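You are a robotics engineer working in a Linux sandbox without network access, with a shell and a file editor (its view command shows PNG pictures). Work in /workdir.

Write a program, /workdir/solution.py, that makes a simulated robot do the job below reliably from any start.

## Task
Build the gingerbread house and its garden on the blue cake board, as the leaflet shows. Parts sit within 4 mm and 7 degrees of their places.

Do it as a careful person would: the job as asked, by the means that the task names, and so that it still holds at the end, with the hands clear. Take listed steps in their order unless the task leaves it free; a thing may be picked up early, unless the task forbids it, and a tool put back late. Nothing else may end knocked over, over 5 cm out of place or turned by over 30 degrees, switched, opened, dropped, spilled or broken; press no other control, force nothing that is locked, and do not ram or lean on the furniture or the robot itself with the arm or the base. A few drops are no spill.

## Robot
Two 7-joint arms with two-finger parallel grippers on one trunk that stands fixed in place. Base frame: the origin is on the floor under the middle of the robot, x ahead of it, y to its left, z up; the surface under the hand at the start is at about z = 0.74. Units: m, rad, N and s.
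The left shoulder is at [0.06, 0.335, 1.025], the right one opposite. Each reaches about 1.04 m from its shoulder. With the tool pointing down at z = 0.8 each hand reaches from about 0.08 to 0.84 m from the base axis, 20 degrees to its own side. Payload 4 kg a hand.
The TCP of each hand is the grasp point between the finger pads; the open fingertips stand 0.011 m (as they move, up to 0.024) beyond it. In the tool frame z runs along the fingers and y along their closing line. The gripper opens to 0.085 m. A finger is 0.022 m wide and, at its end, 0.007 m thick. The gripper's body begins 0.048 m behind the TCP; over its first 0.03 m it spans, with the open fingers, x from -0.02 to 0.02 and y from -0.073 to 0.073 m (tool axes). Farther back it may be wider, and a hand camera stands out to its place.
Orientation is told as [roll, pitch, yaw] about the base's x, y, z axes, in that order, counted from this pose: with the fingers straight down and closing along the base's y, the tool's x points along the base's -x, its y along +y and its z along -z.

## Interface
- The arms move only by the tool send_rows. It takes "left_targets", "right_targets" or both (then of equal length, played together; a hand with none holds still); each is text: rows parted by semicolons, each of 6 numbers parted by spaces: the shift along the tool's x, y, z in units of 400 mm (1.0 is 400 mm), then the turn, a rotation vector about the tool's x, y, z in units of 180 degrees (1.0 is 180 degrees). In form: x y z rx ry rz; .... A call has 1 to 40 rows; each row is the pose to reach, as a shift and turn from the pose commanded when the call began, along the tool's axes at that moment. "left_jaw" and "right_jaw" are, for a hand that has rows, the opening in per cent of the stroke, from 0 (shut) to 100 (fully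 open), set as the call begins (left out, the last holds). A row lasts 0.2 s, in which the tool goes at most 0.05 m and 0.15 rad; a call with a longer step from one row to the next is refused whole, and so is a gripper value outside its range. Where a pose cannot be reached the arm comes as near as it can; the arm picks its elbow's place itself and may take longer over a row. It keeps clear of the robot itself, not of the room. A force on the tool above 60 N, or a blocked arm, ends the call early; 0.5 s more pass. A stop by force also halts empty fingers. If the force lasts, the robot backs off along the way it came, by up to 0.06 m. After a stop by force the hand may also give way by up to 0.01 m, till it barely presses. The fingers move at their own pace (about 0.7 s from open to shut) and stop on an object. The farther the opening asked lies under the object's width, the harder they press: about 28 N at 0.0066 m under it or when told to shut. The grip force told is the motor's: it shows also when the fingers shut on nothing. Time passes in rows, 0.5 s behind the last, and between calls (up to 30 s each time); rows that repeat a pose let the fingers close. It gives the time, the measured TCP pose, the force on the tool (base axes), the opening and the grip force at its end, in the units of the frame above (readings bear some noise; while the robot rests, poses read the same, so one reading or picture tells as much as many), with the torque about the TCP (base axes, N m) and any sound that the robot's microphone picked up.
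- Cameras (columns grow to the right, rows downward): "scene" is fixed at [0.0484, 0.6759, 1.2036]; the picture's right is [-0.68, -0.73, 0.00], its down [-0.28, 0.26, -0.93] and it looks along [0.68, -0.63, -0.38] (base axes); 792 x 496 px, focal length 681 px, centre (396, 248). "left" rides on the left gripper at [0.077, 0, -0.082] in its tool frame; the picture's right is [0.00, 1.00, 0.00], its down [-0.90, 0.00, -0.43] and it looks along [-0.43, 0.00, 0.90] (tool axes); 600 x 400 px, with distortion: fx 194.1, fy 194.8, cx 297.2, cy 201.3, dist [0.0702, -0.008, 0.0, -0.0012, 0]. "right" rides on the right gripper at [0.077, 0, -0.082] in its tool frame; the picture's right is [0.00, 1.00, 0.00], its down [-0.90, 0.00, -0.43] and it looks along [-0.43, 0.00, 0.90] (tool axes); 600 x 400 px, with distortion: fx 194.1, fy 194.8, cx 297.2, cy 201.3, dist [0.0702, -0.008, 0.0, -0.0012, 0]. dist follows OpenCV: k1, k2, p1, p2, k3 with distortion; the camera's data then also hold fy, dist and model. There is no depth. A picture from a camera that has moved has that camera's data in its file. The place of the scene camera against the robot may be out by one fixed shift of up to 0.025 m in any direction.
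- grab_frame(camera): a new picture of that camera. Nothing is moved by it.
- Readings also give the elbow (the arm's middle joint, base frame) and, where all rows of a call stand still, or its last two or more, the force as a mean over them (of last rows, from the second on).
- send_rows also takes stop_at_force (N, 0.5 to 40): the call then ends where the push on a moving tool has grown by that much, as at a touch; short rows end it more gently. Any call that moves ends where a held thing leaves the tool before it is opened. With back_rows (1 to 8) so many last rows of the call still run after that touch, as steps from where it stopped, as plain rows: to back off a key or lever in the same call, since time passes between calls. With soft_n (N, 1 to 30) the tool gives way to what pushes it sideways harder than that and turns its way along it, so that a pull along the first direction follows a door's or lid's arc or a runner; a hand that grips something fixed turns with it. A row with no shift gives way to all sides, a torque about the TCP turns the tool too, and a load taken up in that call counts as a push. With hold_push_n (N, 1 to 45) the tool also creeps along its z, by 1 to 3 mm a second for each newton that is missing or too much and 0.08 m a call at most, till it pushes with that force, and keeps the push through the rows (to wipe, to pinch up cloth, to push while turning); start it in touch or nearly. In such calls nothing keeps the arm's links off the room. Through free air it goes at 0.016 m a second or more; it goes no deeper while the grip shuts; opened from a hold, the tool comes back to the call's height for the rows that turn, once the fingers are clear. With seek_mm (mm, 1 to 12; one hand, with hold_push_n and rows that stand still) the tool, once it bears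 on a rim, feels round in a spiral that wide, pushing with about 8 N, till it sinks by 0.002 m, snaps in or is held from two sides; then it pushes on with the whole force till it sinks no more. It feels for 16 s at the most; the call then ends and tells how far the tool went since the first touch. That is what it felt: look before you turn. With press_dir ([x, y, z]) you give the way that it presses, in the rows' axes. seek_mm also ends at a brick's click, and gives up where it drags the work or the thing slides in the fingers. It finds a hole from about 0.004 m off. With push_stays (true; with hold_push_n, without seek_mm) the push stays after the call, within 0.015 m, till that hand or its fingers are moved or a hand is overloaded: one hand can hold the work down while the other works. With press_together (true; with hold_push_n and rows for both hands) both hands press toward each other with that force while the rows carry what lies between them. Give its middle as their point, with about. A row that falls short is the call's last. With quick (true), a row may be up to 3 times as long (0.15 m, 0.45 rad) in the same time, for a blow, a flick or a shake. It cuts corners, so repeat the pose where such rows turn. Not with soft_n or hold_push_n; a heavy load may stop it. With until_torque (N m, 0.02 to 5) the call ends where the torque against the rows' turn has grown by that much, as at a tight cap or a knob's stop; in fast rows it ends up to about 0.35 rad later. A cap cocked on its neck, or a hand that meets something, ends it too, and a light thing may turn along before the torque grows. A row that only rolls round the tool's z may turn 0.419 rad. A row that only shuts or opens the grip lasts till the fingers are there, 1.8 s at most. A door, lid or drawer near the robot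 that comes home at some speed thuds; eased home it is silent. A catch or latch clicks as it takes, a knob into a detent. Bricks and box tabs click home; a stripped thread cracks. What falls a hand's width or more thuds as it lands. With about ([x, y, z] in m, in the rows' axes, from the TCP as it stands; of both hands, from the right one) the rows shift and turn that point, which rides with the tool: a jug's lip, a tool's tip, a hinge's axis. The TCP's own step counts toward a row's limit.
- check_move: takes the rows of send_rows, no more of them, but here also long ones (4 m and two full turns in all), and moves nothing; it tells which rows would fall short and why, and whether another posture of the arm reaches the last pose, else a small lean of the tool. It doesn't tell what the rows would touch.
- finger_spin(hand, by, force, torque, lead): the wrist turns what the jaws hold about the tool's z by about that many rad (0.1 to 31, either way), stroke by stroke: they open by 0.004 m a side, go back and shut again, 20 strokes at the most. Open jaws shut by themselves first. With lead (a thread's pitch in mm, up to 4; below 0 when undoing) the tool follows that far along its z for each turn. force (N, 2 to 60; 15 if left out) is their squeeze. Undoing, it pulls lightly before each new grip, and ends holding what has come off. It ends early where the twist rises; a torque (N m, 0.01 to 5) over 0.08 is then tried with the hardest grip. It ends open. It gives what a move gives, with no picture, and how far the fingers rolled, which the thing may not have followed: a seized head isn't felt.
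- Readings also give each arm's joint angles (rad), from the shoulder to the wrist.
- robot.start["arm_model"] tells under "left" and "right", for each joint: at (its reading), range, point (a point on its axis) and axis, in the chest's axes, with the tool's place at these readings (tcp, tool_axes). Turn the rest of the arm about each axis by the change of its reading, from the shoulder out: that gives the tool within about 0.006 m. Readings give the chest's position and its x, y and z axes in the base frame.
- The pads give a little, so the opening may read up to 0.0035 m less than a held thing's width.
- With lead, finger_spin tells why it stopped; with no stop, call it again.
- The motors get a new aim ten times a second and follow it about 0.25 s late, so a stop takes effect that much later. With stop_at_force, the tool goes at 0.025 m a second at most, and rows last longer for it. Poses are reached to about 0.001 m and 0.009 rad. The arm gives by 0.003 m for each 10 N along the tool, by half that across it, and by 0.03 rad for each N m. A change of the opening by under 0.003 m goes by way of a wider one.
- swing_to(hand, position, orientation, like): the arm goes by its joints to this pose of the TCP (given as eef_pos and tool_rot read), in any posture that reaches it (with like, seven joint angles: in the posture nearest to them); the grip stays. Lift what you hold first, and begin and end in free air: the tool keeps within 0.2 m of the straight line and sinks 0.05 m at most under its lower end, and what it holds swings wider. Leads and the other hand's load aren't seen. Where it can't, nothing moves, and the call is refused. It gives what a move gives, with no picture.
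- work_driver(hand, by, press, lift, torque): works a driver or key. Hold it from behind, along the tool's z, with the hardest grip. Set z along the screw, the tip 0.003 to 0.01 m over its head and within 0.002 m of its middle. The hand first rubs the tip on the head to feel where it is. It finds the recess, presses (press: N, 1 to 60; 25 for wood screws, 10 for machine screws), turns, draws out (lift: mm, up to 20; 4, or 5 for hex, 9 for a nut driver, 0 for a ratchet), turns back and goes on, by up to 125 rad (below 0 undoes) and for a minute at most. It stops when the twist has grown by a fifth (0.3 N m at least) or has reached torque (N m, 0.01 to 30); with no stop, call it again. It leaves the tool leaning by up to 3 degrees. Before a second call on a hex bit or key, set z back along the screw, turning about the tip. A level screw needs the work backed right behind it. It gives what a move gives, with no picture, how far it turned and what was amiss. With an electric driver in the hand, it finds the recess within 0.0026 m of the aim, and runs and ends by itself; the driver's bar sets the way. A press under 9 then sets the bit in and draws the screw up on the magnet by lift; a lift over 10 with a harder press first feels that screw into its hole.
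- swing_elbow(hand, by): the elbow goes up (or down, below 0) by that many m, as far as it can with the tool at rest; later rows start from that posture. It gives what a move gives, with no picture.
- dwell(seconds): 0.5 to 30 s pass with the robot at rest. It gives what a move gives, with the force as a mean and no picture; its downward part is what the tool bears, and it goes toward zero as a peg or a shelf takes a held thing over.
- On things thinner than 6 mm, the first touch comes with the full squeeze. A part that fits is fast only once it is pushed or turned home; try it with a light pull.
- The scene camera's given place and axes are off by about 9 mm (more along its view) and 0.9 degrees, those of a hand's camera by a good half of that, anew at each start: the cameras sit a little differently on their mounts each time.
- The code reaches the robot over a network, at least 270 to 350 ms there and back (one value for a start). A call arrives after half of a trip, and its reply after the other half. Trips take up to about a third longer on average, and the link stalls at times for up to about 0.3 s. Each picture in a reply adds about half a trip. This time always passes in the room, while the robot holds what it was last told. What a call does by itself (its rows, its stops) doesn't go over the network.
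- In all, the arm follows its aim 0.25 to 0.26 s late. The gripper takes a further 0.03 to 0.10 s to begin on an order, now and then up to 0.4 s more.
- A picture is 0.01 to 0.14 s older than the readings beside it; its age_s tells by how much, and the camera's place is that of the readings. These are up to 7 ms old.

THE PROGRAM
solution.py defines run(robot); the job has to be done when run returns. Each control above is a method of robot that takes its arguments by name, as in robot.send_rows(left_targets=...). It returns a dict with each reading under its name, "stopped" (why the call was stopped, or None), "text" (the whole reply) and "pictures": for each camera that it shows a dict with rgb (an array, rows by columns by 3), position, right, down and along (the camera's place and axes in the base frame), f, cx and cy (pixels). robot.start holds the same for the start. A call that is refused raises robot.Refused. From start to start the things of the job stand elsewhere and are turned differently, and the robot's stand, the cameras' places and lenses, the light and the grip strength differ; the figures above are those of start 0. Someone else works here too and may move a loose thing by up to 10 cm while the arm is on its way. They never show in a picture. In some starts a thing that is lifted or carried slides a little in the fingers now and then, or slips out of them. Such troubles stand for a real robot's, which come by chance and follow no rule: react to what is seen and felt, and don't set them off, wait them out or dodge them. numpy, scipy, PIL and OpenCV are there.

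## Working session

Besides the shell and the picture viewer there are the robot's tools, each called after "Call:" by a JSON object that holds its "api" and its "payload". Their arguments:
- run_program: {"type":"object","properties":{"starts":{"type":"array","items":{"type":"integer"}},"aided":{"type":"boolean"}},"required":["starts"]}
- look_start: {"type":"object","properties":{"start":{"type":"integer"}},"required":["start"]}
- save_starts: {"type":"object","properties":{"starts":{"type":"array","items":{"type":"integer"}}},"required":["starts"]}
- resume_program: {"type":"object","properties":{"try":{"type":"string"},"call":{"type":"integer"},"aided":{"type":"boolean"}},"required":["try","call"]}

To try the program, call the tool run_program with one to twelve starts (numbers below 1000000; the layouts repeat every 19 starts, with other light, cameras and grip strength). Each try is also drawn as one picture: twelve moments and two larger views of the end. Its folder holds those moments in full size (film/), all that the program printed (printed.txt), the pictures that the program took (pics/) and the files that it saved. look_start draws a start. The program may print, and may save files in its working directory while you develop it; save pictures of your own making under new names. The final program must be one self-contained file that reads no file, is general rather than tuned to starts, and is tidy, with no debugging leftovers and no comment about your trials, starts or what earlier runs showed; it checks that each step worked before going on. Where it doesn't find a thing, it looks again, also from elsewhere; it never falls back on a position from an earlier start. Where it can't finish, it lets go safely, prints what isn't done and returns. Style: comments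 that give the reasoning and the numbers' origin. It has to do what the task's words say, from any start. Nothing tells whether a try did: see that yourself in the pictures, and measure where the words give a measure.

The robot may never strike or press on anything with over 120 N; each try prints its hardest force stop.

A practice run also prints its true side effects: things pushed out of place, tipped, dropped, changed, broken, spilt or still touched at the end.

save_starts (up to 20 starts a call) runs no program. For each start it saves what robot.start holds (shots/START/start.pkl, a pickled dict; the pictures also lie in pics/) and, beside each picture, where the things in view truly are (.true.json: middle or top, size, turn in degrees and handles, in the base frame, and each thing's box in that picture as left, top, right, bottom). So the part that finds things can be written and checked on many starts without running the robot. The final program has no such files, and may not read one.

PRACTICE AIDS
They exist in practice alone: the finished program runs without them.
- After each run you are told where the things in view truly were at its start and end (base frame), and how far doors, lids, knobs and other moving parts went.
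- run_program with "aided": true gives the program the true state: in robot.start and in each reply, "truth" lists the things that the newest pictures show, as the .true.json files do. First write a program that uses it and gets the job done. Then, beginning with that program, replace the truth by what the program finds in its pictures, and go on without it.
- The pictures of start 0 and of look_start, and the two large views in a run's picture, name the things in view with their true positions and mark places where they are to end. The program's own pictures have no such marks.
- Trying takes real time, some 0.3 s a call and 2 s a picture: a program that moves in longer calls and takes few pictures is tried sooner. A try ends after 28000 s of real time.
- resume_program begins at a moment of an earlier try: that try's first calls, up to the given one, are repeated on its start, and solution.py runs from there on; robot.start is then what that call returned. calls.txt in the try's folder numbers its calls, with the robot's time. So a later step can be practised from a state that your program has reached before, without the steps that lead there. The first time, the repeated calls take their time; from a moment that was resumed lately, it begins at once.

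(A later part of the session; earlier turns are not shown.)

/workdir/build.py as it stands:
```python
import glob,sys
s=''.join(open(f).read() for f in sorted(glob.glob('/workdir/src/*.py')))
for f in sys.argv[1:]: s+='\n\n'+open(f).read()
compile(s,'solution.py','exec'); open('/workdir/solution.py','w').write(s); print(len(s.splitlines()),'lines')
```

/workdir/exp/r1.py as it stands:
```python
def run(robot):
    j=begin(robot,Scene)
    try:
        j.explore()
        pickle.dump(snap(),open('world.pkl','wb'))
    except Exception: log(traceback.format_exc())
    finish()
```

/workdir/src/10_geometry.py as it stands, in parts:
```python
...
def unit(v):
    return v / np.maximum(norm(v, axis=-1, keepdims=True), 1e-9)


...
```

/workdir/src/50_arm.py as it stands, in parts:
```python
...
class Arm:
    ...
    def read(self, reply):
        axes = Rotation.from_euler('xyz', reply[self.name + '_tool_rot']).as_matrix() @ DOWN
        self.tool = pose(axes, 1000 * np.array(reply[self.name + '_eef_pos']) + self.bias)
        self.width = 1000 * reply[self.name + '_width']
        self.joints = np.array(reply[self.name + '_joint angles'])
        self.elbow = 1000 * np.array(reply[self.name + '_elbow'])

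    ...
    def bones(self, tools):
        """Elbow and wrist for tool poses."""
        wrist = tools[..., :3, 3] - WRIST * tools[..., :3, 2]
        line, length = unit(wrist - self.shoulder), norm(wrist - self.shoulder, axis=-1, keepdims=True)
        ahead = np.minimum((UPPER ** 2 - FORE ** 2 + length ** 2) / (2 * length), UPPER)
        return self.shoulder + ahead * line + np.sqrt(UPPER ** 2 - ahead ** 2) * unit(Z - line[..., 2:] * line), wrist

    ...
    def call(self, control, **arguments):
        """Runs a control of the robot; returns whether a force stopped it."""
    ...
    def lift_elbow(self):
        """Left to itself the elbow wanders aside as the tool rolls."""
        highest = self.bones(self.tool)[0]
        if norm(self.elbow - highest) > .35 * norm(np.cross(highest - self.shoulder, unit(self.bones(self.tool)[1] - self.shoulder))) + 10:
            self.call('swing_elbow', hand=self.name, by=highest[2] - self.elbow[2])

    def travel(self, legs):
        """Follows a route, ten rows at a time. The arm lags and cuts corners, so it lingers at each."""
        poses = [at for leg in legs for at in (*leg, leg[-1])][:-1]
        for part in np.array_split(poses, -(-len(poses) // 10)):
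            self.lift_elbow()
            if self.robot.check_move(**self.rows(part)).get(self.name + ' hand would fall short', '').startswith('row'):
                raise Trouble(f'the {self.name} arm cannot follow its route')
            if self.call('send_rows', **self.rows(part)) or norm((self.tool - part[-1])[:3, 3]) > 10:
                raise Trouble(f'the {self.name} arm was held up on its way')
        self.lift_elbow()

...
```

```bash
cd /workdir/runs; cut -c1-300 008_start0/log.txt | head -20; cut -c1-300 008_start17/log.txt | head -16; tail -4 008_start17/log.txt; hostname; cat 008_start17/calls.txt | cut -c1-100
```

```text
[0 r0 c1 s0] host vm 2
[0 r0 c1 s0] route ('right', [25], '[ 400. -470. 1000.] z[-0. -0. -1.] x[ 1.  0. -0.]') (0.1s)
[0 r0 c1 s0] Traceback (most recent call last):
  File "solution.py", line 1037, in call
    reply = getattr(self.robot, control)(**arguments)
  File "solution.py", line 1422, in f
    r=getattr(s.r,n)(**k); _N[0]+=1; _N[2]=r.get('time',_N[2])
           ~~~~~~~~~~~~^^
Refused: 51.964365510995094 is not a number from -0.4 to 0.4

During handling of the above exception, another exception occurred:

Traceback (most recent call last):
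  File "solution.py", line 1464, in run
    j.explore()
    ~~~~~~~~~^^
[0 r0 c1 s0] host vm 2
[0 r0 c1 s0] route ('right', [25], '[ 400. -470. 1000.] z[-0. -0. -1.] x[ 1.  0. -0.]') (0.1s)
[1 r1 c1 s0]    check every row is in reach
[2 r3 c1 s3]    . send_rows right 9  [ 419.8 -270.8 1056.3] q [-0.28  0.18 -0.53  1.66  0.09  1.34  1.8 ] F [-0.1, -1.1, -0.9] w 0.085  
[3 r3 c1 s3]    check every row is in reach
[4 r5 c1 s6]    . send_rows right 8  [ 409.  -369.9 1027.6] q [-0.39  0.14 -0.3   1.77  0.04  1.23  1.09] F [-0.7, -0.3, -0.5] w 0.085  
[5 r6 c1 s6]    check every row is in reach
[6 r8 c1 s8]    . send_rows right 8  [ 399.9 -470.5 1000.5] q [-0.46  0.19 -0.08  1.8   0.02  1.15  0.38] F [-0.3, 0.6, 0.4] w 0.085  
[6 r8 c1 s8] route ('left', [13], '[ 430.  170. 1020.] z[ 0.  0. -1.] x[-0. -1.  0.]') (0.0s)
[6 r8 c1 s8] Traceback (most recent call last):
  File "solution.py", line 1037, in call
    reply = getattr(self.robot, control)(**arguments)
  File "solution.py", line 1422, in f
    r=getattr(s.r,n)(**k); _N[0]+=1; _N[2]=r.get('time',_N[2])
    raise Trouble(f'the {self.name} arm refused a move: {refusal}')
<run_path>.Trouble: the left arm refused a move: 23.195072694205464 is not a number from -0.4 to 0.4

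[6 r8 c1 s8] end; memory MB 100
1 0.3 s check_move
2 3.0 s send_rows
3 3.3 s check_move
4 5.7 s send_rows
5 6.1 s check_move
6 8.5 s send_rowsbash: hostname: command not found
```

```bash
cd /workdir; python - <<'E'
p='src/50_arm.py'; s=open(p).read()
a=s.index("        highest = self.bones(self.tool)[0]"); b=s.index("    def travel")
s=s[:a]+'''        highest, wrist = self.bones(self.tool)
        circle = norm(np.cross(highest - self.shoulder, unit(wrist - self.shoulder)))
        if norm(self.elbow - highest) > .35 * circle + 10:
            self.call('swing_elbow', hand=self.name, by=np.clip((highest[2] - self.elbow[2]) / 1000, .005, .4))

'''+s[b:]
open(p,'w').write(s)
E
python build.py exp/hooks.py exp/r1.py
```

```text
1468 lines
```

Call:
{"api": "run_program", "payload": {"starts": [0,10]}}

```text
start 0: the program ran to its end; ended at 166 s after 116 calls; force stops 0; side effects: none; picture: runs/009_start0/film.png
truly, at the start (base frame, m): blue cake board middle [0.683, 0.052, 0.752], turned -84.0 degrees; gingerbread door gable middle [0.728, 0.308, 0.797], turned -93.0 degrees; gingerbread window gable middle [0.792, 0.305, 0.797], turned -93.0 degrees; gingerbread wall middle [0.598, 0.313, 0.776], turned -93.0 degrees; forked tree half middle [0.604, 0.448, 0.78], turned -93.0 degrees; pointed tree half middle [0.734, 0.443, 0.795], turned -93.0 degrees; gingerbread fence middle [0.623, -0.264, 0.766], turned -89.0 degrees; gingerbread roof panel middle [0.779, -0.235, 0.77], turned 77.0 degrees; lollipop middle [0.527, -0.306, 0.752], turned -101.0 degrees; gingerbread wall middle [0.663, 0.311, 0.776], turned -93.0 degrees; forked tree half middle [0.669, 0.445, 0.78], turned -93.0 degrees; pointed tree half middle [0.798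, 0.44, 0.795], turned -93.0 degrees; gingerbread fence middle [0.625, -0.388, 0.766], turned -89.0 degrees; gingerbread roof panel middle [0.711, -0.384, 0.769], turned 19.0 degrees; lollipop middle [0.493, -0.393, 0.748], turned 145.0 degrees; gingerbread gate middle [0.552, -0.239, 0.77], turned -89.0 degrees
truly, at the end (base frame, m): blue cake board middle [0.683, 0.052, 0.752], turned -84.0 degrees; gingerbread door gable middle [0.728, 0.308, 0.797], turned -93.0 degrees; gingerbread window gable middle [0.792, 0.305, 0.797], turned -93.0 degrees; gingerbread wall middle [0.598, 0.313, 0.776], turned -93.0 degrees; forked tree half middle [0.604, 0.448, 0.78], turned -93.0 degrees; pointed tree half middle [0.734, 0.443, 0.795], turned -93.0 degrees; gingerbread fence middle [0.623, -0.264, 0.766], turned -89.0 degrees; gingerbread roof panel middle [0.779, -0.235, 0.77], turned 77.0 degrees; lollipop middle [0.527, -0.306, 0.752], turned -101.0 degrees; gingerbread wall middle [0.663, 0.311, 0.776], turned -93.0 degrees; forked tree half middle [0.669, 0.445, 0.78], turned -93.0 degrees; pointed tree half middle [0.798, 0.44, 0.795], turned -93.0 degrees; gingerbread roof panel middle [0.711, -0.384, 0.769], turned 19.0 degrees; lollipop middle [0.493, -0.393, 0.748], turned 145.0 degrees; gingerbread gate middle [0.552, -0.239, 0.77], turned -89.0 degrees; gingerbread chimney middle [0.527, -0.053, 0.763], turned -153.0 degrees

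start 10: the program ran to its end; ended at 127 s after 107 calls; force stops 0; side effects: none; picture: runs/009_start10/film.png
truly, at the start (base frame, m): blue cake board middle [0.624, -0.034, 0.752], turned -179.0 degrees; gingerbread door gable middle [0.661, 0.184, 0.797], turned -107.0 degrees; gingerbread window gable middle [0.723, 0.164, 0.797], turned -107.0 degrees; gingerbread wall middle [0.537, 0.223, 0.776], turned -107.0 degrees; forked tree half middle [0.577, 0.351, 0.78], turned -107.0 degrees; pointed tree half middle [0.701, 0.312, 0.795], turned -107.0 degrees; gingerbread fence middle [0.574, -0.252, 0.766], turned -90.0 degrees; gingerbread roof panel middle [0.686, -0.22, 0.77], turned 61.0 degrees; lollipop middle [0.544, -0.189, 0.752], turned 26.0 degrees; gingerbread wall middle [0.599, 0.203, 0.776], turned -107.0 degrees; forked tree half middle [0.639, 0.332, 0.78], turned -107.0 degrees; pointed tree half middle [0.763, 0.293, 0.795], turned -107.0 degrees; gingerbread fence middle [0.574, -0.376, 0.766], turned -90.0 degrees; gingerbread roof panel middle [0.754, -0.442, 0.767], turned 80.0 degrees; lollipop middle [0.722, -0.53, 0.748], turned -9.0 degrees; gingerbread gate middle [0.504, -0.226, 0.77], turned -90.0 degrees
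truly, at the end (base frame, m): blue cake board middle [0.624, -0.034, 0.752], turned -179.0 degrees; gingerbread door gable middle [0.661, 0.184, 0.797], turned -107.0 degrees; gingerbread window gable middle [0.723, 0.164, 0.797], turned -107.0 degrees; gingerbread wall middle [0.537, 0.223, 0.776], turned -107.0 degrees; forked tree half middle [0.577, 0.351, 0.78], turned -107.0 degrees; pointed tree half middle [0.701, 0.312, 0.795], turned -107.0 degrees; gingerbread fence middle [0.574, -0.252, 0.766], turned -90.0 degrees; gingerbread roof panel middle [0.686, -0.22, 0.77], turned 61.0 degrees; lollipop middle [0.544, -0.189, 0.752], turned 26.0 degrees; gingerbread wall middle [0.599, 0.203, 0.776], turned -107.0 degrees; forked tree half middle [0.639, 0.332, 0.78], turned -107.0 degrees; pointed tree half middle [0.763, 0.293, 0.795], turned -107.0 degrees; gingerbread fence middle [0.574, -0.376, 0.766], turned -90.0 degrees; gingerbread roof panel middle [0.754, -0.442, 0.767], turned 80.0 degrees; lollipop middle [0.722, -0.53, 0.748], turned -9.0 degrees; gingerbread gate middle [0.504, -0.226, 0.77], turned -90.0 degrees
```

```bash
cd /workdir/runs; grep -v "send_rows\|route\|pic" 009_start0/log.txt | cut -c1-260;  grep -v "send_rows\|route\|pic\|swing" 009_start10/log.txt | cut -c1-260; grep -B1 swing_elbow 009_start10/log.txt | cut -c1-200 | head -12
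```

```text
[0 r0 c1 s0] host vm 2
[1 r2 c1 s3]    . swing_elbow right 1 {'by': np.float64(0.05196436551099509)} [ 541.4 -316.4 1000.4] q [-0.16  0.47 -0.29  1.42  0.14  1.27  3.  ] F [-0.5, -0.6, 0.6] w 0.0853  
[2 r2 c1 s3]    check every row is in reach
[4 r5 c1 s6]    check every row is in reach
[61 r82 c5 s83] search_base ('cake board', ('[687.7  48.2 751.7] z[ 0. -0.  1.] x[ 0.11 -0.99 -0.  ]', array([0.83, 0.62, 0.  ]))) (3.6s)
[64 r89 c5 s92]    . swing_elbow right 1 {'by': np.float64(0.01641834681670457)} [696.5  26.9 896.7] q [ 0.73  1.01  0.44  0.77 -0.22  1.18 -2.39] F [0.1, 0.3, 0.3] w 0.0853  
[82 r111 c6 s118]    . swing_elbow right 1 {'by': np.float64(0.02383175681805824)} [677.5 -77.6 904.7] q [ 0.14  0.8  -0.24  1.22 -0.14  0.87  1.39] F [0.1, 0.7, 0.0] w 0.0853  
[113 r149 c6 s163]    . swing_elbow left 1 {'by': np.float64(0.022761264808100576)} [692.8 148.1 891.5] q [ 0.14  0.83 -0.18  1.13  0.02  0.99  2.  ] F [-0.2, -0.3, 0.3] w 0.0852  
[116 r156 c9 s166] calibrate (np.True_, '[682.6  52.4 751.6] z[-0.  0.  1.] x[ 0.1  -0.99  0.  ]', [array([-2.99, -0.39,  9.79, -2.87,  1.78, -0.02]), array([ 2.53,  2.8 ,  2.84, -4.87, -4.53,  0.52])]) (2.6s)
[116 r158 c11 s166] find_leaflet (8, ('[913.1  34.5 739.1] z[0. 0. 1.] x[0.98 0.19 0.  ]', np.float64(227.2771288709563))) (2.5s)
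[116 r167 c19 s166] search_base ('rack', ('[597.6 312.6 746.4] z[-0.  0.  1.] x[-0.04 -1.   -0.  ]', array([0.79, 0.84, 0.46]))) (8.0s)
[116 r173 c25 s166] search_base ('tray', ('[ 552.  -238.6  747.7] z[-0.  0.  1.] x[ 0.02 -1.    0.  ]', array([0.73, 0.82, 0.65]))) (6.0s)
[116 r182 c34 s166] search ('roof panel', ('[ 711.9 -384.6  760.2] z[ 0.32 -0.95  0.05] x[0.93 0.32 0.16]', array([    0.85,     0.75, 12282.19]))) (9.0s)
[116 r189 c41 s166] search ('roof panel', ('[ 779.2 -235.3  760.8] z[ 0.97 -0.23 -0.  ] x[ 0.23  0.97 -0.01]', array([    0.88,     0.71, 10269.36]))) (7.4s)
[116 r193 c45 s166] search ('lollipop', ('[ 558.4 -312.3  751.5] z[-0.98  0.18 -0.  ] x[-0.02 -0.1  -0.99]', array([  0.91,   0.72, 931.16]))) (3.5s)
[116 r195 c47 s166] search ('lollipop', ('[ 478.3 -422.2  746.1] z[0.43 0.89 0.12] x[ 0.13  0.07 -0.99]', array([  0.89,   0.63, 847.55]))) (2.1s)
[116 r202 c55 s166] search ('chimney', None) (7.9s)
[116 r202 c55 s166] end; memory MB 349
[0 r0 c1 s0] host vm 2
[2 r2 c1 s3]    check every row is in reach
[4 r5 c1 s6]    check every row is in reach
[61 r77 c6 s70] search_base ('cake board', ('[622.  -34.3 750.2] z[ 0. -0.  1.] x[-1.   -0.01  0.  ]', array([0.4 , 0.65, 0.  ]))) (4.6s)
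[107 r136 c10 s127] calibrate (np.True_, '[623.9 -34.3 752.7] z[-0. -0.  1.] x[-1.   -0.02 -0.  ]', [array([-0.25, -0.34, 20.19, -3.05, -3.06,  2.06]), array([ -5.68,   2.23, -11.94,  -3.71,   7.31,  -8.32])]) (2.5s)
[107 r136 c10 s127] find_leaflet (4, ('[835.4 -14.9 740.2] z[0. 0. 1.] x[ 1.   -0.06  0.  ]', np.float64(217.66223547373988))) (0.8s)
[107 r144 c19 s127] search_base ('rack', ('[536.6 222.3 747.5] z[-0.  0.  1.] x[-0.3  -0.95 -0.  ]', array([0.8 , 0.85, 0.39]))) (8.5s)
[107 r151 c26 s127] search_base ('tray', ('[ 504.9 -225.   748.6] z[-0. -0.  1.] x[-0.01 -1.   -0.  ]', array([0.72, 0.89, 0.59]))) (6.7s)
[107 r160 c35 s127] search ('roof panel', ('[ 686.7 -220.3  761.4] z[ 0.87 -0.49  0.  ] x[ 0.49  0.87 -0.  ]', array([    0.86,     0.75, 11548.11]))) (9.6s)
[107 r167 c41 s127] search ('roof panel', ('[ 752.5 -441.4  758.8] z[ 0.95 -0.16 -0.25] x[ 0.17  0.99 -0.  ]', array([   0.89,    0.75, 8236.92]))) (6.2s)
[107 r171 c45 s127] search ('lollipop', ('[ 558.7 -216.7  752.6] z[-0.47  0.88 -0.  ] x[ 0.88  0.47 -0.03]', array([  0.94,   0.75, 752.49]))) (4.1s)
[107 r173 c48 s127] search ('lollipop', ('[ 725.2 -498.5  745.5] z[-0.12 -0.98  0.13] x[ 0.54 -0.17 -0.83]', array([  0.92,   0.68, 588.38]))) (2.3s)
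[107 r175 c50 s127] search ('chimney', ('[ 571.4 -544.   739.3] z[ 0. -0.  1.] x[ 0.57 -0.82 -0.  ]', array([   0.73,    0.51, 1426.09]))) (1.9s)
[107 r175 c50 s127] end; memory MB 347
[0 r0 c1 s0] route ('right', [25], '[ 400. -470. 1000.] z[-0. -0. -1.] x[ 1.  0. -0.]') (0.2s)
[1 r2 c1 s3]    . swing_elbow right 1 {'by': np.float64(0.0792815825507912)} [ 458.3 -292.  1021. ] q [-0.38  0.31 -0.62  1.64  0.19  1.25  2.86] F [-0.5, 0.2, -0.3] w 0.0851  
--
[70 r90 c7 s85]    . send_rows right 7  [619.2 -29.2 901.9] q [ 0.23  0.91 -0.48  1.    0.26  1.23  0.44] F [-0.1, 0.9, 0.1] w 0.0851  
[71 r92 c7 s86]    . swing_elbow right 1 {'by': np.float64(0.012785126036462317)} [618.6 -28.4 902.2] q [ 0.29  0.88 -0.32  1.01  0.12  1.22  0.51] F [-0.5, 0.0, -0.2] w 0.0851  
--
[79 r101 c7 s95]    . send_rows right 7  [ 638.9 -182.5  893.2] q [-0.05  0.92 -0.64  1.06  0.44  1.31  2.23] F [-0.2, -0.3, -0.2] w 0.0851  
[80 r102 c7 s97]    . swing_elbow right 1 {'by': np.float64(0.0236580405853083)} [ 639.1 -183.2  892.1] q [ 0.09  0.85 -0.29  1.08  0.16  1.26  2.4 ] F [-0.2, -0.4, 0.5] w 0.0851  
```

```bash
cd /workdir && wc -l src/*.py exp/*.py && cat src/00_head.py src/10_geometry.py
```

```text
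    25 src/00_head.py
    96 src/10_geometry.py
   317 src/20_shapes.py
   258 src/30_vision.py
   173 src/40_search.py
   210 src/50_arm.py
   164 src/60_grasps.py
   164 src/70_job.py
    47 exp/base.py
    14 exp/c1.py
    17 exp/c2.py
     9 exp/c3.py
    31 exp/c4.py
    19 exp/c5.py
    11 exp/c6.py
    19 exp/c7.py
    32 exp/cam.py
    61 exp/dev.py
    19 exp/e1.py
    49 exp/e2.py
    30 exp/e3.py
    44 exp/e4.py
    31 exp/e5.py
    20 exp/emu.py
    16 exp/fb2.py
     4 exp/fb3.py
    14 exp/fb4.py
    27 exp/fb5.py
    77 exp/fitboard.py
    12 exp/g1.py
     7 exp/g2.py
    50 exp/hooks.py
    12 exp/k1.py
     8 exp/kin.py
    26 exp/l1.py
    21 exp/lay.py
    10 exp/mont.py
    12 exp/o1.py
    26 exp/o2.py
    12 exp/o3.py
     7 exp/r1.py
    19 exp/s1.py
    20 exp/s2.py
    21 exp/sw.py
    15 exp/t1.py
  2276 total
"""Builds the gingerbread house and its garden on the blue cake board.

The program keeps a model of every thing on the table and fits these models to the hand cameras'
pictures. For each step of the leaflet it plans a grasp that serves both at the part and at its
place (or a handover where none does), measures the held part against the board with both
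cameras, lowers it by touch, and looks whether it sits before and after letting go.

Lengths are in mm and poses are 4 x 4 matrices; only the class Arm speaks the robot's units.
"""
import itertools
from functools import cached_property, lru_cache

import cv2
import numpy as np
from numpy.linalg import inv, norm
from scipy import ndimage
from scipy.spatial.transform import Rotation

RANDOM = np.random.default_rng(0)
X, Y, Z = np.eye(3)


class Trouble(Exception):
    """A step did not work out; the message says what was seen or felt."""


# ------------------------------------------------------------------------------------ geometry

def unit(v):
    return v / np.maximum(norm(v, axis=-1, keepdims=True), 1e-9)


def dot(a, b):
    return np.einsum('...i,...i->...', a, b)


def pose(axes=np.eye(3), place=(0, 0, 0)):
    """A pose, or a stack of poses where the axes or the places are stacked."""
    result = np.zeros(np.broadcast_shapes(np.shape(axes)[:-2], np.shape(place)[:-1]) + (4, 4))
    result[..., :3, :3], result[..., :3, 3], result[..., 3, 3] = axes, place, 1
    return result


def shift(by):
    return pose(place=by)


def turn(vector):
    """The pose that turns about the origin by a rotation vector."""
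    return pose(Rotation.from_rotvec(vector).as_matrix())


def spin(degrees, axis=Z):
    return turn(np.multiply.outer(np.radians(degrees), axis))


def frame(z, x, place=(0, 0, 0)):
    """The pose with this z axis and its x axis as near to x as can be."""
    z = unit(np.asarray(z, float))
    y = unit(np.cross(z, x))
    return pose(np.stack(np.broadcast_arrays(np.cross(y, z), y, z), -1), place)


def carried(by, points):
    """Points (n, 3) moved by a pose, or by each pose of a stack."""
    return points @ np.swapaxes(by[..., :3, :3], -1, -2) + by[..., None, :3, 3]


def twist(step):
    """A pose as six numbers: its shift and its rotation vector."""
    return np.concatenate([step[..., :3, 3], Rotation.from_matrix(step[..., :3, :3]).as_rotvec()], -1)


def untwist(numbers):
    return shift(numbers[..., :3]) @ turn(numbers[..., 3:])


def ramp(value, zero, one):
    """Rises evenly from 0 to 1 between the two values."""
    return np.clip((value - zero) / (one - zero), 0, 1)


def spread(low, high, step):
    """The middles of equal cells, about a step wide, from low to high."""
    count = max(1, round(abs(high - low) / step))
    return low + (high - low) * (np.arange(count) + .5) / count


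def along(line, step):
    """Points about a step apart on a polyline: places, directions and the length each stands for."""
    line = np.asarray(line, float)
    rows = []
    for a, b in zip(line, line[1:]):
        parts = spread(0, 1, step / norm(b - a))
        rows += [(a + t * (b - a), unit(b - a), norm(b - a) / len(parts)) for t in parts]
    return [np.array(column) for column in zip(*rows)]


def arc(centre, radius, first=0, last=360, count=13):
    angles = np.radians(np.linspace(first, last, count))
    return [tuple(p) for p in centre + radius * np.c_[np.cos(angles), np.sin(angles)]]


def mirrored(half):
    """The whole of a symmetric line, from its right half."""
    return list(half) + [(-x, z) for x, z in half[::-1] if x]


def directions(count):
    """Unit vectors spread evenly over the sphere (a golden-angle spiral)."""
    z, angle = spread(-1, 1, 2 / count), 2.399963 * np.arange(count)
    return np.c_[np.sqrt(1 - z * z) * np.cos(angle), np.sqrt(1 - z * z) * np.sin(angle), z]


def table_of(rows, *names):
    """Stacks groups of rows into named columns; a group gives an array or one value per column."""
    columns = [[np.broadcast_to(value, (len(group[0]),) + ((3,) if name.endswith('3') else ()))
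                for name, value in zip(names, group)] for group in rows]
    return {name.rstrip('3'): np.concatenate([group[k] for group in columns])
            for k, name in enumerate(names)}
```

```bash
cd /workdir && cat src/20_shapes.py
```

```text
# -------------------------------------------------------------------------------------- shapes

# What a surface looks like. ICING is a thin bright line; PLAIN is never looked for.
BISCUIT, GREEN, RED, BLUE, WOOD, WHITE, ICING, PLAIN = range(8)
SHARP, ROUND, LINE = range(3)
NONE = np.zeros(3)


class Prism:
    """An outline (anticlockwise, in the two other axes) drawn out along an axis."""

    def __init__(self, outline, axis, low, high, face=PLAIN, side=None):
        self.outline, self.axis, self.ends = np.array(outline, float), axis, (low, high)
        self.face, self.side = face, face if side is None else side
        self.box = np.array([self.lift(self.outline.min(0), low), self.lift(self.outline.max(0), high)])

    def lift(self, flat, level=0.):
        return np.insert(np.asarray(flat, float), self.axis, level, axis=-1)

    def flat_distance(self, flat):
        """Distance of points in the outline's plane from the outline, below 0 inside."""
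        edge = np.roll(self.outline, -1, 0) - self.outline
        away = flat[..., None, :] - self.outline
        foot = np.clip(dot(away, edge) / dot(edge, edge), 0, 1)
        distance = norm(away - foot[..., None] * edge, axis=-1).min(-1)
        crosses = (away[..., 1] < 0) != (away[..., 1] < edge[:, 1])
        left = (edge[:, 0] * away[..., 1] - edge[:, 1] * away[..., 0]) * edge[:, 1] > 0
        return np.where((crosses & left).sum(-1) % 2, -distance, distance)

    def distance(self, grid):
        flat = np.stack(np.meshgrid(*[g for k, g in enumerate(grid) if k != self.axis], indexing='ij'), -1)
        across = np.expand_dims(self.flat_distance(flat), self.axis)
        level = np.ix_(*grid)[self.axis]
        beyond = np.maximum(self.ends[0] - level, level - self.ends[1])
        return np.where((across > 0) & (beyond > 0), np.hypot(across, beyond), np.maximum(across, beyond))

    def rim(self, step):
        flat, tangent, length = along([*self.outline, self.outline[0]], step)
        return flat, self.lift(tangent), self.lift(tangent[:, ::-1] * (1, -1)), length

    def patches(self, step):
        low, high = self.outline.min(0), self.outline.max(0)
        grid = np.array(list(itertools.product(*[spread(a, b, step) for a, b in zip(low, high)])))
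        inner = grid[self.flat_distance(grid) < 0]
        for level, sign in zip(self.ends, (-1, 1)):
            yield self.lift(inner, level), self.lift((0, 0), sign), np.prod(high - low) / len(grid), self.face
        flat, _, outward, length = self.rim(step)
        levels = spread(*self.ends, step)
        for level in levels:
            yield self.lift(flat, level), outward, length * np.ptp(self.ends) / len(levels), self.side

    def corners(self, step):
        flat = np.vstack([self.outline, self.rim(step)[0]])
        return np.vstack([self.lift(flat, level) for level in self.ends])

    def edges(self, step):
        flat, tangent, outward, _ = self.rim(step)
        for level, sign in zip(self.ends, (-1, 1)):
            at, normal = self.lift(flat, level), self.lift((0, 0), sign)
            if self.face == GREEN:      # the green coat ends 1.3 mm inside the biscuit's edge
                yield at - 1.3 * outward, tangent, normal, outward, 0, SHARP, GREEN, PLAIN
            yield at, tangent, normal, outward, 0, SHARP, PLAIN if self.face == GREEN else self.face, self.side
        after = unit(np.roll(self.outline, -1, 0) - self.outline)[:, ::-1] * (1, -1)
        before = np.roll(after, 1, 0)
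        convex = before[:, 0] * after[:, 1] > before[:, 1] * after[:, 0]
        for level in spread(*self.ends, step):
            yield (self.lift(self.outline[convex], level), self.lift((0, 0), 1), self.lift(before[convex]),
                   self.lift(after[convex]), 0, SHARP, self.side, self.side)


def block(x, y, z, look=PLAIN):
    return Prism([(x[0], y[0]), (x[1], y[0]), (x[1], y[1]), (x[0], y[1])], 2, *z, look)


def peg(x, y, radius, z, look=PLAIN):
    return Prism(arc((x, y), radius)[:-1], 2, *z, look)


class Rod:
    """All within a radius of a line piece; with both ends alike it is a ball."""

    def __init__(self, a, b, radius, look=PLAIN):
        self.a, self.b, self.radius, self.face = np.array(a, float), np.array(b, float), radius, look
        self.way, self.length = unit(self.b - self.a), norm(self.b - self.a)
        self.box = np.array([np.minimum(a, b) - radius, np.maximum(a, b) + radius])

    def distance(self, grid):
        away = np.stack(np.meshgrid(*grid, indexing='ij'), -1) - self.a
        return norm(away - np.clip(away @ self.way, 0, self.length)[..., None] * self.way, axis=-1) - self.radius

    def patches(self, step):
        count = max(12, round(4 * np.pi * (self.radius / step) ** 2))
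        out = directions(count)
        centres = np.where((out @ self.way > 0)[:, None], self.b, self.a)
        yield centres + self.radius * out, out, 4 * np.pi * self.radius ** 2 / count, self.face
        if self.length:
            angles = spread(0, 360, min(60, np.degrees(step / self.radius)))
            out = (frame(self.way, self.way[::-1] + (1, 2, 3)) @ spin(angles))[:, :3, 0]
            for centre, _, length in zip(*along([self.a, self.b], step)):
                yield centre + self.radius * out, out, length * 2 * np.pi * self.radius / len(out), self.face

    def corners(self, step):
        return np.vstack([group[0] for group in self.patches(step)])

    def edges(self, step):
        """A round thing's outline lies a radius beside its axis, square to the line of sight."""
        ways = directions(round(2 * np.pi * self.radius / step) + 2)
        for end, outward in ((self.a, -self.way), (self.b, self.way)):
            yield np.tile(end, (len(ways), 1)), ways, outward, NONE, self.radius, ROUND, self.face, self.face
        for side in (-1, 1) if self.length else ():
            yield along([self.a, self.b], step)[0], side * self.way, NONE, NONE, self.radius, ROUND, self.face, self.face


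class Shape:
    """Solids and icing lines, with what is needed to see, avoid and grasp them."""

    FAR = 15        # distances from the surface are kept up to this

    def __init__(self, name, solids, icing=(), alike=(np.eye(4),), step=3, cell=1):
        self.name, self.solids, self.icing, self.alike = name, solids, icing, np.array(alike)
        self.step, self.cell = step, cell
        boxes = np.array([solid.box for solid in solids])
        self.box = np.array([boxes[:, 0].min(0), boxes[:, 1].max(0)])
        self.middle, self.radius = self.box.mean(0), norm(self.box[1] - self.box[0]) / 2
        self.keys = np.array(list(itertools.product(*self.box.T)))      # errors of a pose are told at these

    @cached_property
    def field(self):
        grid = [np.arange(low - self.FAR, high + self.FAR + self.cell, self.cell) for low, high in self.box.T]
        field = np.full([len(g) for g in grid], self.FAR, np.float16)
        for solid in self.solids:
            near = tuple(slice(*np.searchsorted(g, (low - self.FAR, high + self.FAR)))
                         for g, (low, high) in zip(grid, solid.box.T))
            field[near] = np.minimum(field[near], solid.distance([g[n] for g, n in zip(grid, near)]))
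        return field

    def distance(self, points):
        """Distance of points (in the shape's frame) from its surface, below 0 inside."""
        index = ((points - self.box[0] + self.FAR) / self.cell + .5).astype(int)
        return self.field.take(np.ravel_multi_index(np.moveaxis(index, -1, 0), self.field.shape, 'clip')).astype(float)

    def blocks(self, eye, points):
        """Which lines from the eye to the points pass through the shape."""
        rays = points - eye + 1e-9
        lengths = norm(rays, axis=1)
        near, far = (self.box[0] - eye) / rays, (self.box[1] - eye) / rays
        enter = np.maximum(np.minimum(near, far).max(1), 40 / lengths)      # from outside the camera's case
        leave = np.minimum(np.maximum(near, far).min(1), 1 - 1.5 / lengths)
        counts = np.maximum(np.ceil((leave - enter) * lengths / (2 * self.cell)), 0).astype(int)
        ray = np.repeat(np.arange(len(points)), counts)
        share = (np.arange(len(ray)) - (np.cumsum(counts) - counts)[ray] + .5) / counts[ray]
        tried = eye + rays[ray] * (enter[ray] + share * (leave - enter)[ray])[:, None]
        return np.bincount(ray[self.distance(tried) < -.6 * self.cell], minlength=len(points)) > 0

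    def lines(self, step):
        """Icing on the first solid's faces: places, tangents, normals and lengths."""
        plate = self.solids[0]
        for line, sides in self.icing:
            flat, tangent, length = along(line, step)
            for sign in sides:
                yield plate.lift(flat, plate.ends[sign > 0] + sign * .5), plate.lift(tangent), sign * Y, length

    @cached_property
    def edges(self):
        rows = [group for solid in self.solids if solid.face != PLAIN for group in solid.edges(self.step)]
        rows += [(at, tangent, normal, NONE, 0, LINE, ICING, ICING) for at, tangent, normal, _ in self.lines(self.step)]
        return table_of(rows, 'at3', 'tangent3', 'first3', 'second3', 'radius', 'kind', 'look', 'other')

    @lru_cache(None)
    def patches(self, step, icing=True):
        """Bits of the outer surface, with their normals, areas and looks."""
        rows = [group for solid in self.solids for group in solid.patches(step)]
        # Icing counts as 4 mm wide, twice what it is, since it tells the plates apart.
        rows += [(at, normal, 4 * length, ICING) for at, _, normal, length in self.lines(step) if icing]
        found = table_of(rows, 'at3', 'normal3', 'area', 'look')
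        outer = self.distance(found['at'] + 1.5 * self.cell * found['normal']) > .3
        return {name: column[outer] for name, column in found.items()}

    @lru_cache(None)
    def sample(self, count):
        """So many patches that have a look, each standing for the same area: places, normals, looks, that area."""
        patches = self.patches(self.step)
        area = np.cumsum(patches['area'] * (patches['look'] != PLAIN))
        taken = np.searchsorted(area, (np.arange(count) + RANDOM.random(count)) / count * area[-1])
        return *(patches[name][taken].astype(np.float32) for name in ('at', 'normal')), patches['look'][taken], area[-1] / count

    @cached_property
    def skin(self):
        """Points on the surface, too close together for a 7 mm plate to pass between them."""
        return np.vstack([self.patches(6)['at']] + [s.corners(6) for s in self.solids if isinstance(s, Prism)])

    def apart(self, a, b):
        """How far two poses of the shape differ, at the worst point; poses that look alike count as one."""
        return norm(carried(a @ self.alike, self.keys) - carried(b, self.keys), axis=-1).max(-1).min()


# The kit, measured in calibrated close pictures. A plate is 7 mm thick along its y, its foot's
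# middle is the origin and z is up. Slots are 9 mm wide.

def plate(name, half, icing=(), face=BISCUIT):
    lines = [(line, (-1, 1)) for line in icing]
    return Shape(name, [Prism(mirrored(half), 1, -3.5, 3.5, face, BISCUIT)], lines, spin([0, 180]))


def gable(name, doorway, icing):
    half = doorway + [(31.5, 2), (31.5, 28), (40.5, 28), (40.5, 2), (42.5, 0), (52, 0), (52, 29), (63, 43.8),
                      (58.6, 48), (54.3, 43.7), (0, 98)]
    return plate(name, half, icing + [mirrored([(28.5, 60), (0, 88.5)])])


def picket(x):
    return [(x + 6.7, 20.5), (x + 6.7, 28), (x, 36), (x - 6.7, 28), (x - 6.7, 20.5)]


def zigzag(x, side):
    return [(x + 3 * (-1) ** k, side * (16 + 7 * k)) for k in range(7)]


WALL = plate('wall', [(60, 0), (60, 56), (48.5, 56), (46.5, 54), (46.5, 28), (37.5, 28), (37.5, 54), (35.5, 56)],
             [[(s * x, 15.5), (s * x, 37.5)] for s in (-1, 1) for x in (7, 17, 27)]
             + [[(s * 7, z), (s * 27, z)] for s in (-1, 1) for z in (15.5, 26.5, 37.5)])
DOOR = gable('door gable', [(0, 40), (8.5, 36), (12, 28), (12, 0), (29.5, 0)],
             [mirrored([(16.3, 1), (16.3, 28), (11.5, 39), (0, 43.5)]), arc((0, 62), 8.3)])
WINDOW = gable('window gable', [(29.5, 0)], [arc((0, 39.5), 14), [(-14, 39.5), (14, 39.5)], [(0, 25.5), (0, 53.5)]])
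TIERS = [(28, 0), (28, 3), (17, 25), (23.5, 25), (12.5, 46), (18.5, 46)]
FORKED = plate('forked tree half', TIERS + [(10, 64), (6.5, 64), (4.5, 62), (4.5, 32)], face=GREEN)
POINTED = plate('pointed tree half', [(4.5, 32), (4.5, 2), (6.5, 0)] + TIERS + [(8.5, 67), (13, 67), (0, 94)], face=GREEN)
FENCE = plate('fence', [(40, 0)] + picket(33.3)[1:] + picket(11.1),
              [[(-37, 13.7), (37, 13.7)]] + [[(x, 9.5), (x, 29)] for x in (-33.3, -11.1, 11.1, 33.3)])
GATE = plate('gate', [(20, 0), (20, 34), (11, 41.5), (0, 45)])
ROOF = Shape('roof panel', [Prism(mirrored([(37.5, -62), (37.5, 62)]), 1, -3.5, 3.5, BISCUIT),
                            Rod((0, 4.5, 0), (0, 12.5, 0), 8, RED)],
             [(zigzag(x, side), (1,)) for x in range(-30, 31, 15) for side in (-1, 1)], spin([0, 180], Y))
CHIMNEY = Shape('chimney', [Prism(mirrored([(0, 15), (15, 0), (18.5, 0), (19, 7.5), (11, 16), (11, 42)]), 1, -12, 12, BISCUIT),
                            block((-12, 12), (-13, 13), (42, 46), WHITE)], alike=spin([0, 180]))
LOLLIPOP = Shape('lollipop', [Rod((0, 0, 52), (0, 0, 52), 12, RED), Rod((0, 0, 3), (0, 0, 42), 3, WHITE)], step=2)
LOLLIPOP.keys = np.array([(0, 0, 0), (0, 0, 52.)])
PARTS = [WALL, DOOR, WINDOW, ROOF, CHIMNEY, FORKED, POINTED, LOLLIPOP, GATE, FENCE]


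def cake_board():
    """The board: origin in the middle of its top, x along its length, the fence on the side of -y."""
    outline = sum((arc((133.2 * i, 83.3 * j), 14, a, a + 90, 4)
                   for i, j, a in ((1, 1, 0), (-1, 1, 90), (-1, -1, 180), (1, -1, 270))), [])
    solids = [Prism(outline, 2, -12, 0, BLUE, PLAIN)]

    def channel(x, y, way, spans, stop):
        """Two rows of icing beads 6.8 mm to either side of a plate's place, and a stop at each end."""
        middle, across = np.array((x, y, 3.9)), np.cross(Z, way)
        for side in (-1, 1):
            for span in spans:
                solids.append(Rod(*(middle + side * 6.8 * across + np.outer(span, way)), 2.5, WHITE))
            solids.append(Rod(*(middle + side * stop * way + np.outer((-3, 3), across)), 2.5, WHITE))

    channel(0, -80, X, [(-16, 16)], 23.3)
    for side in (-1, 1):
        channel(36 * side, 25, Y, [(-30, 30)], 63.3)
        channel(90 * side, -80, X, [(-36, 36)], 43.3)
        channel(108 * side, 30, X, [(-26.2, -12), (12, 26.2)], 31.3)
        solids.append(peg(80 * side, -35, 7.7, (0, 13.2), WHITE))
    return Shape('cake board', solids, step=6)


BOARD = cake_board()
# For a first fit: only the edges of the blue that no row of beads runs beside.
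BARE_BOARD = Shape('cake board', BOARD.solids[:1], step=6)
BARE_BOARD.edges = {name: column[BARE_BOARD.edges['at'][:, 1] > -60] for name, column in BARE_BOARD.edges.items()}


def rails(x, y):
    """The two strips of wood between which plates stand in a rack."""
    return [block(x, sorted((y + 4.3 * side, y + 9.3 * side)), (0, 8)) for side in (-1, 1)]


# The two racks, with the origin on their tops, and where the kit's standing parts come in them.
RACK = Shape('rack', [block((-177.5, 72.5), (-29.5, 229.5), (-8, 0), WOOD)]
             + [strip for y in (0, 65, 130, 195) for strip in rails((-174, 70), y)], step=8)
TRAY = Shape('tray', [block((-36.5, 213.5), (-34.5, 273.5), (-8, 0), WOOD), *rails((-32, 32), 0), *rails((-33, 211), 70)]
             + [block((-33, 211), (y - 4, y + 4), (0, 10)) for y in (168, 241)]
             + [peg(x, 0, 9, (0, 18)) for x in (120, 180)], step=8)
PACKED = {RACK: [(shape, shift((x, 65 * row, 0)))
                 for x, column in ((0, (WALL, WALL, DOOR, WINDOW)), (-135, (FORKED, FORKED, POINTED, POINTED)))
                 for row, shape in enumerate(column)],
          TRAY: [(GATE, shift((0, 0, 0))), (FENCE, shift((26, 70, 0))), (FENCE, shift((150, 70, 0)))]}
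BASES = [BOARD, BARE_BOARD, RACK, TRAY]


def gripper(width):
    """The hand in the tool frame at about this opening."""
    return linkage(4 * max(round(width / 4), 0))


@lru_cache(None)
def linkage(width):
    """Each finger hangs on a four-bar linkage with 57.5 mm links; behind are the body, the wrist and the cameras."""
    a = width / 2
    tip = fingertip(width)
    elbow = np.array([57 + 5 * a / 42.5, -65 - 24 * a / 42.5])
    links = [(8, -78), (31, -92), elbow + (3, -7), elbow + (8, 0), (a + 32, tip - 48), (a + 16, tip - 38),
             (a + 3, tip - 38), (a + 1, tip - 46)]
    profiles = [([(a, tip - 38), (a + 7.5, tip - 38), (a + 7.5, tip), (a, tip)], 11),
                ([(a + 7.5, tip - 38), (a + 16, tip - 38), (a + 13, tip - 7), (a + 7.5, tip - 5)], 8), (links, 20)]
    solids = [Prism((np.array(outline) * (side, 1))[::side], 0, -half, half)
              for outline, half in profiles for side in (-1, 1)]
    solids += [block((-20, 20), (-36, 36), (-95, -52)), peg(0, 0, 40, (-150, -92)), peg(0, 0, 47, (-350, -150)),
               block((-58, -30), (-20, 20), (-120, -78)), block((35, 87), (-45, 45), (-162, -138)),
               Prism([(30, -130), (82, -124), (100, -90), (70, -80), (58, -106), (30, -112)], 1, -22, 22)]
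    hand = Shape('hand', solids, cell=2)
    hand.skin = hand.skin[(hand.skin[:, 2] > -100) | (np.arange(len(hand.skin)) % 3 == 0)]      # the wrist is smooth
    return hand


def fingertip(width):
    """How far the fingers reach beyond the TCP: 11 mm when open, 24 mm when shut."""
    return np.sqrt(57.5 ** 2 - (width / 2 - 5.7) ** 2) - 33.1
```

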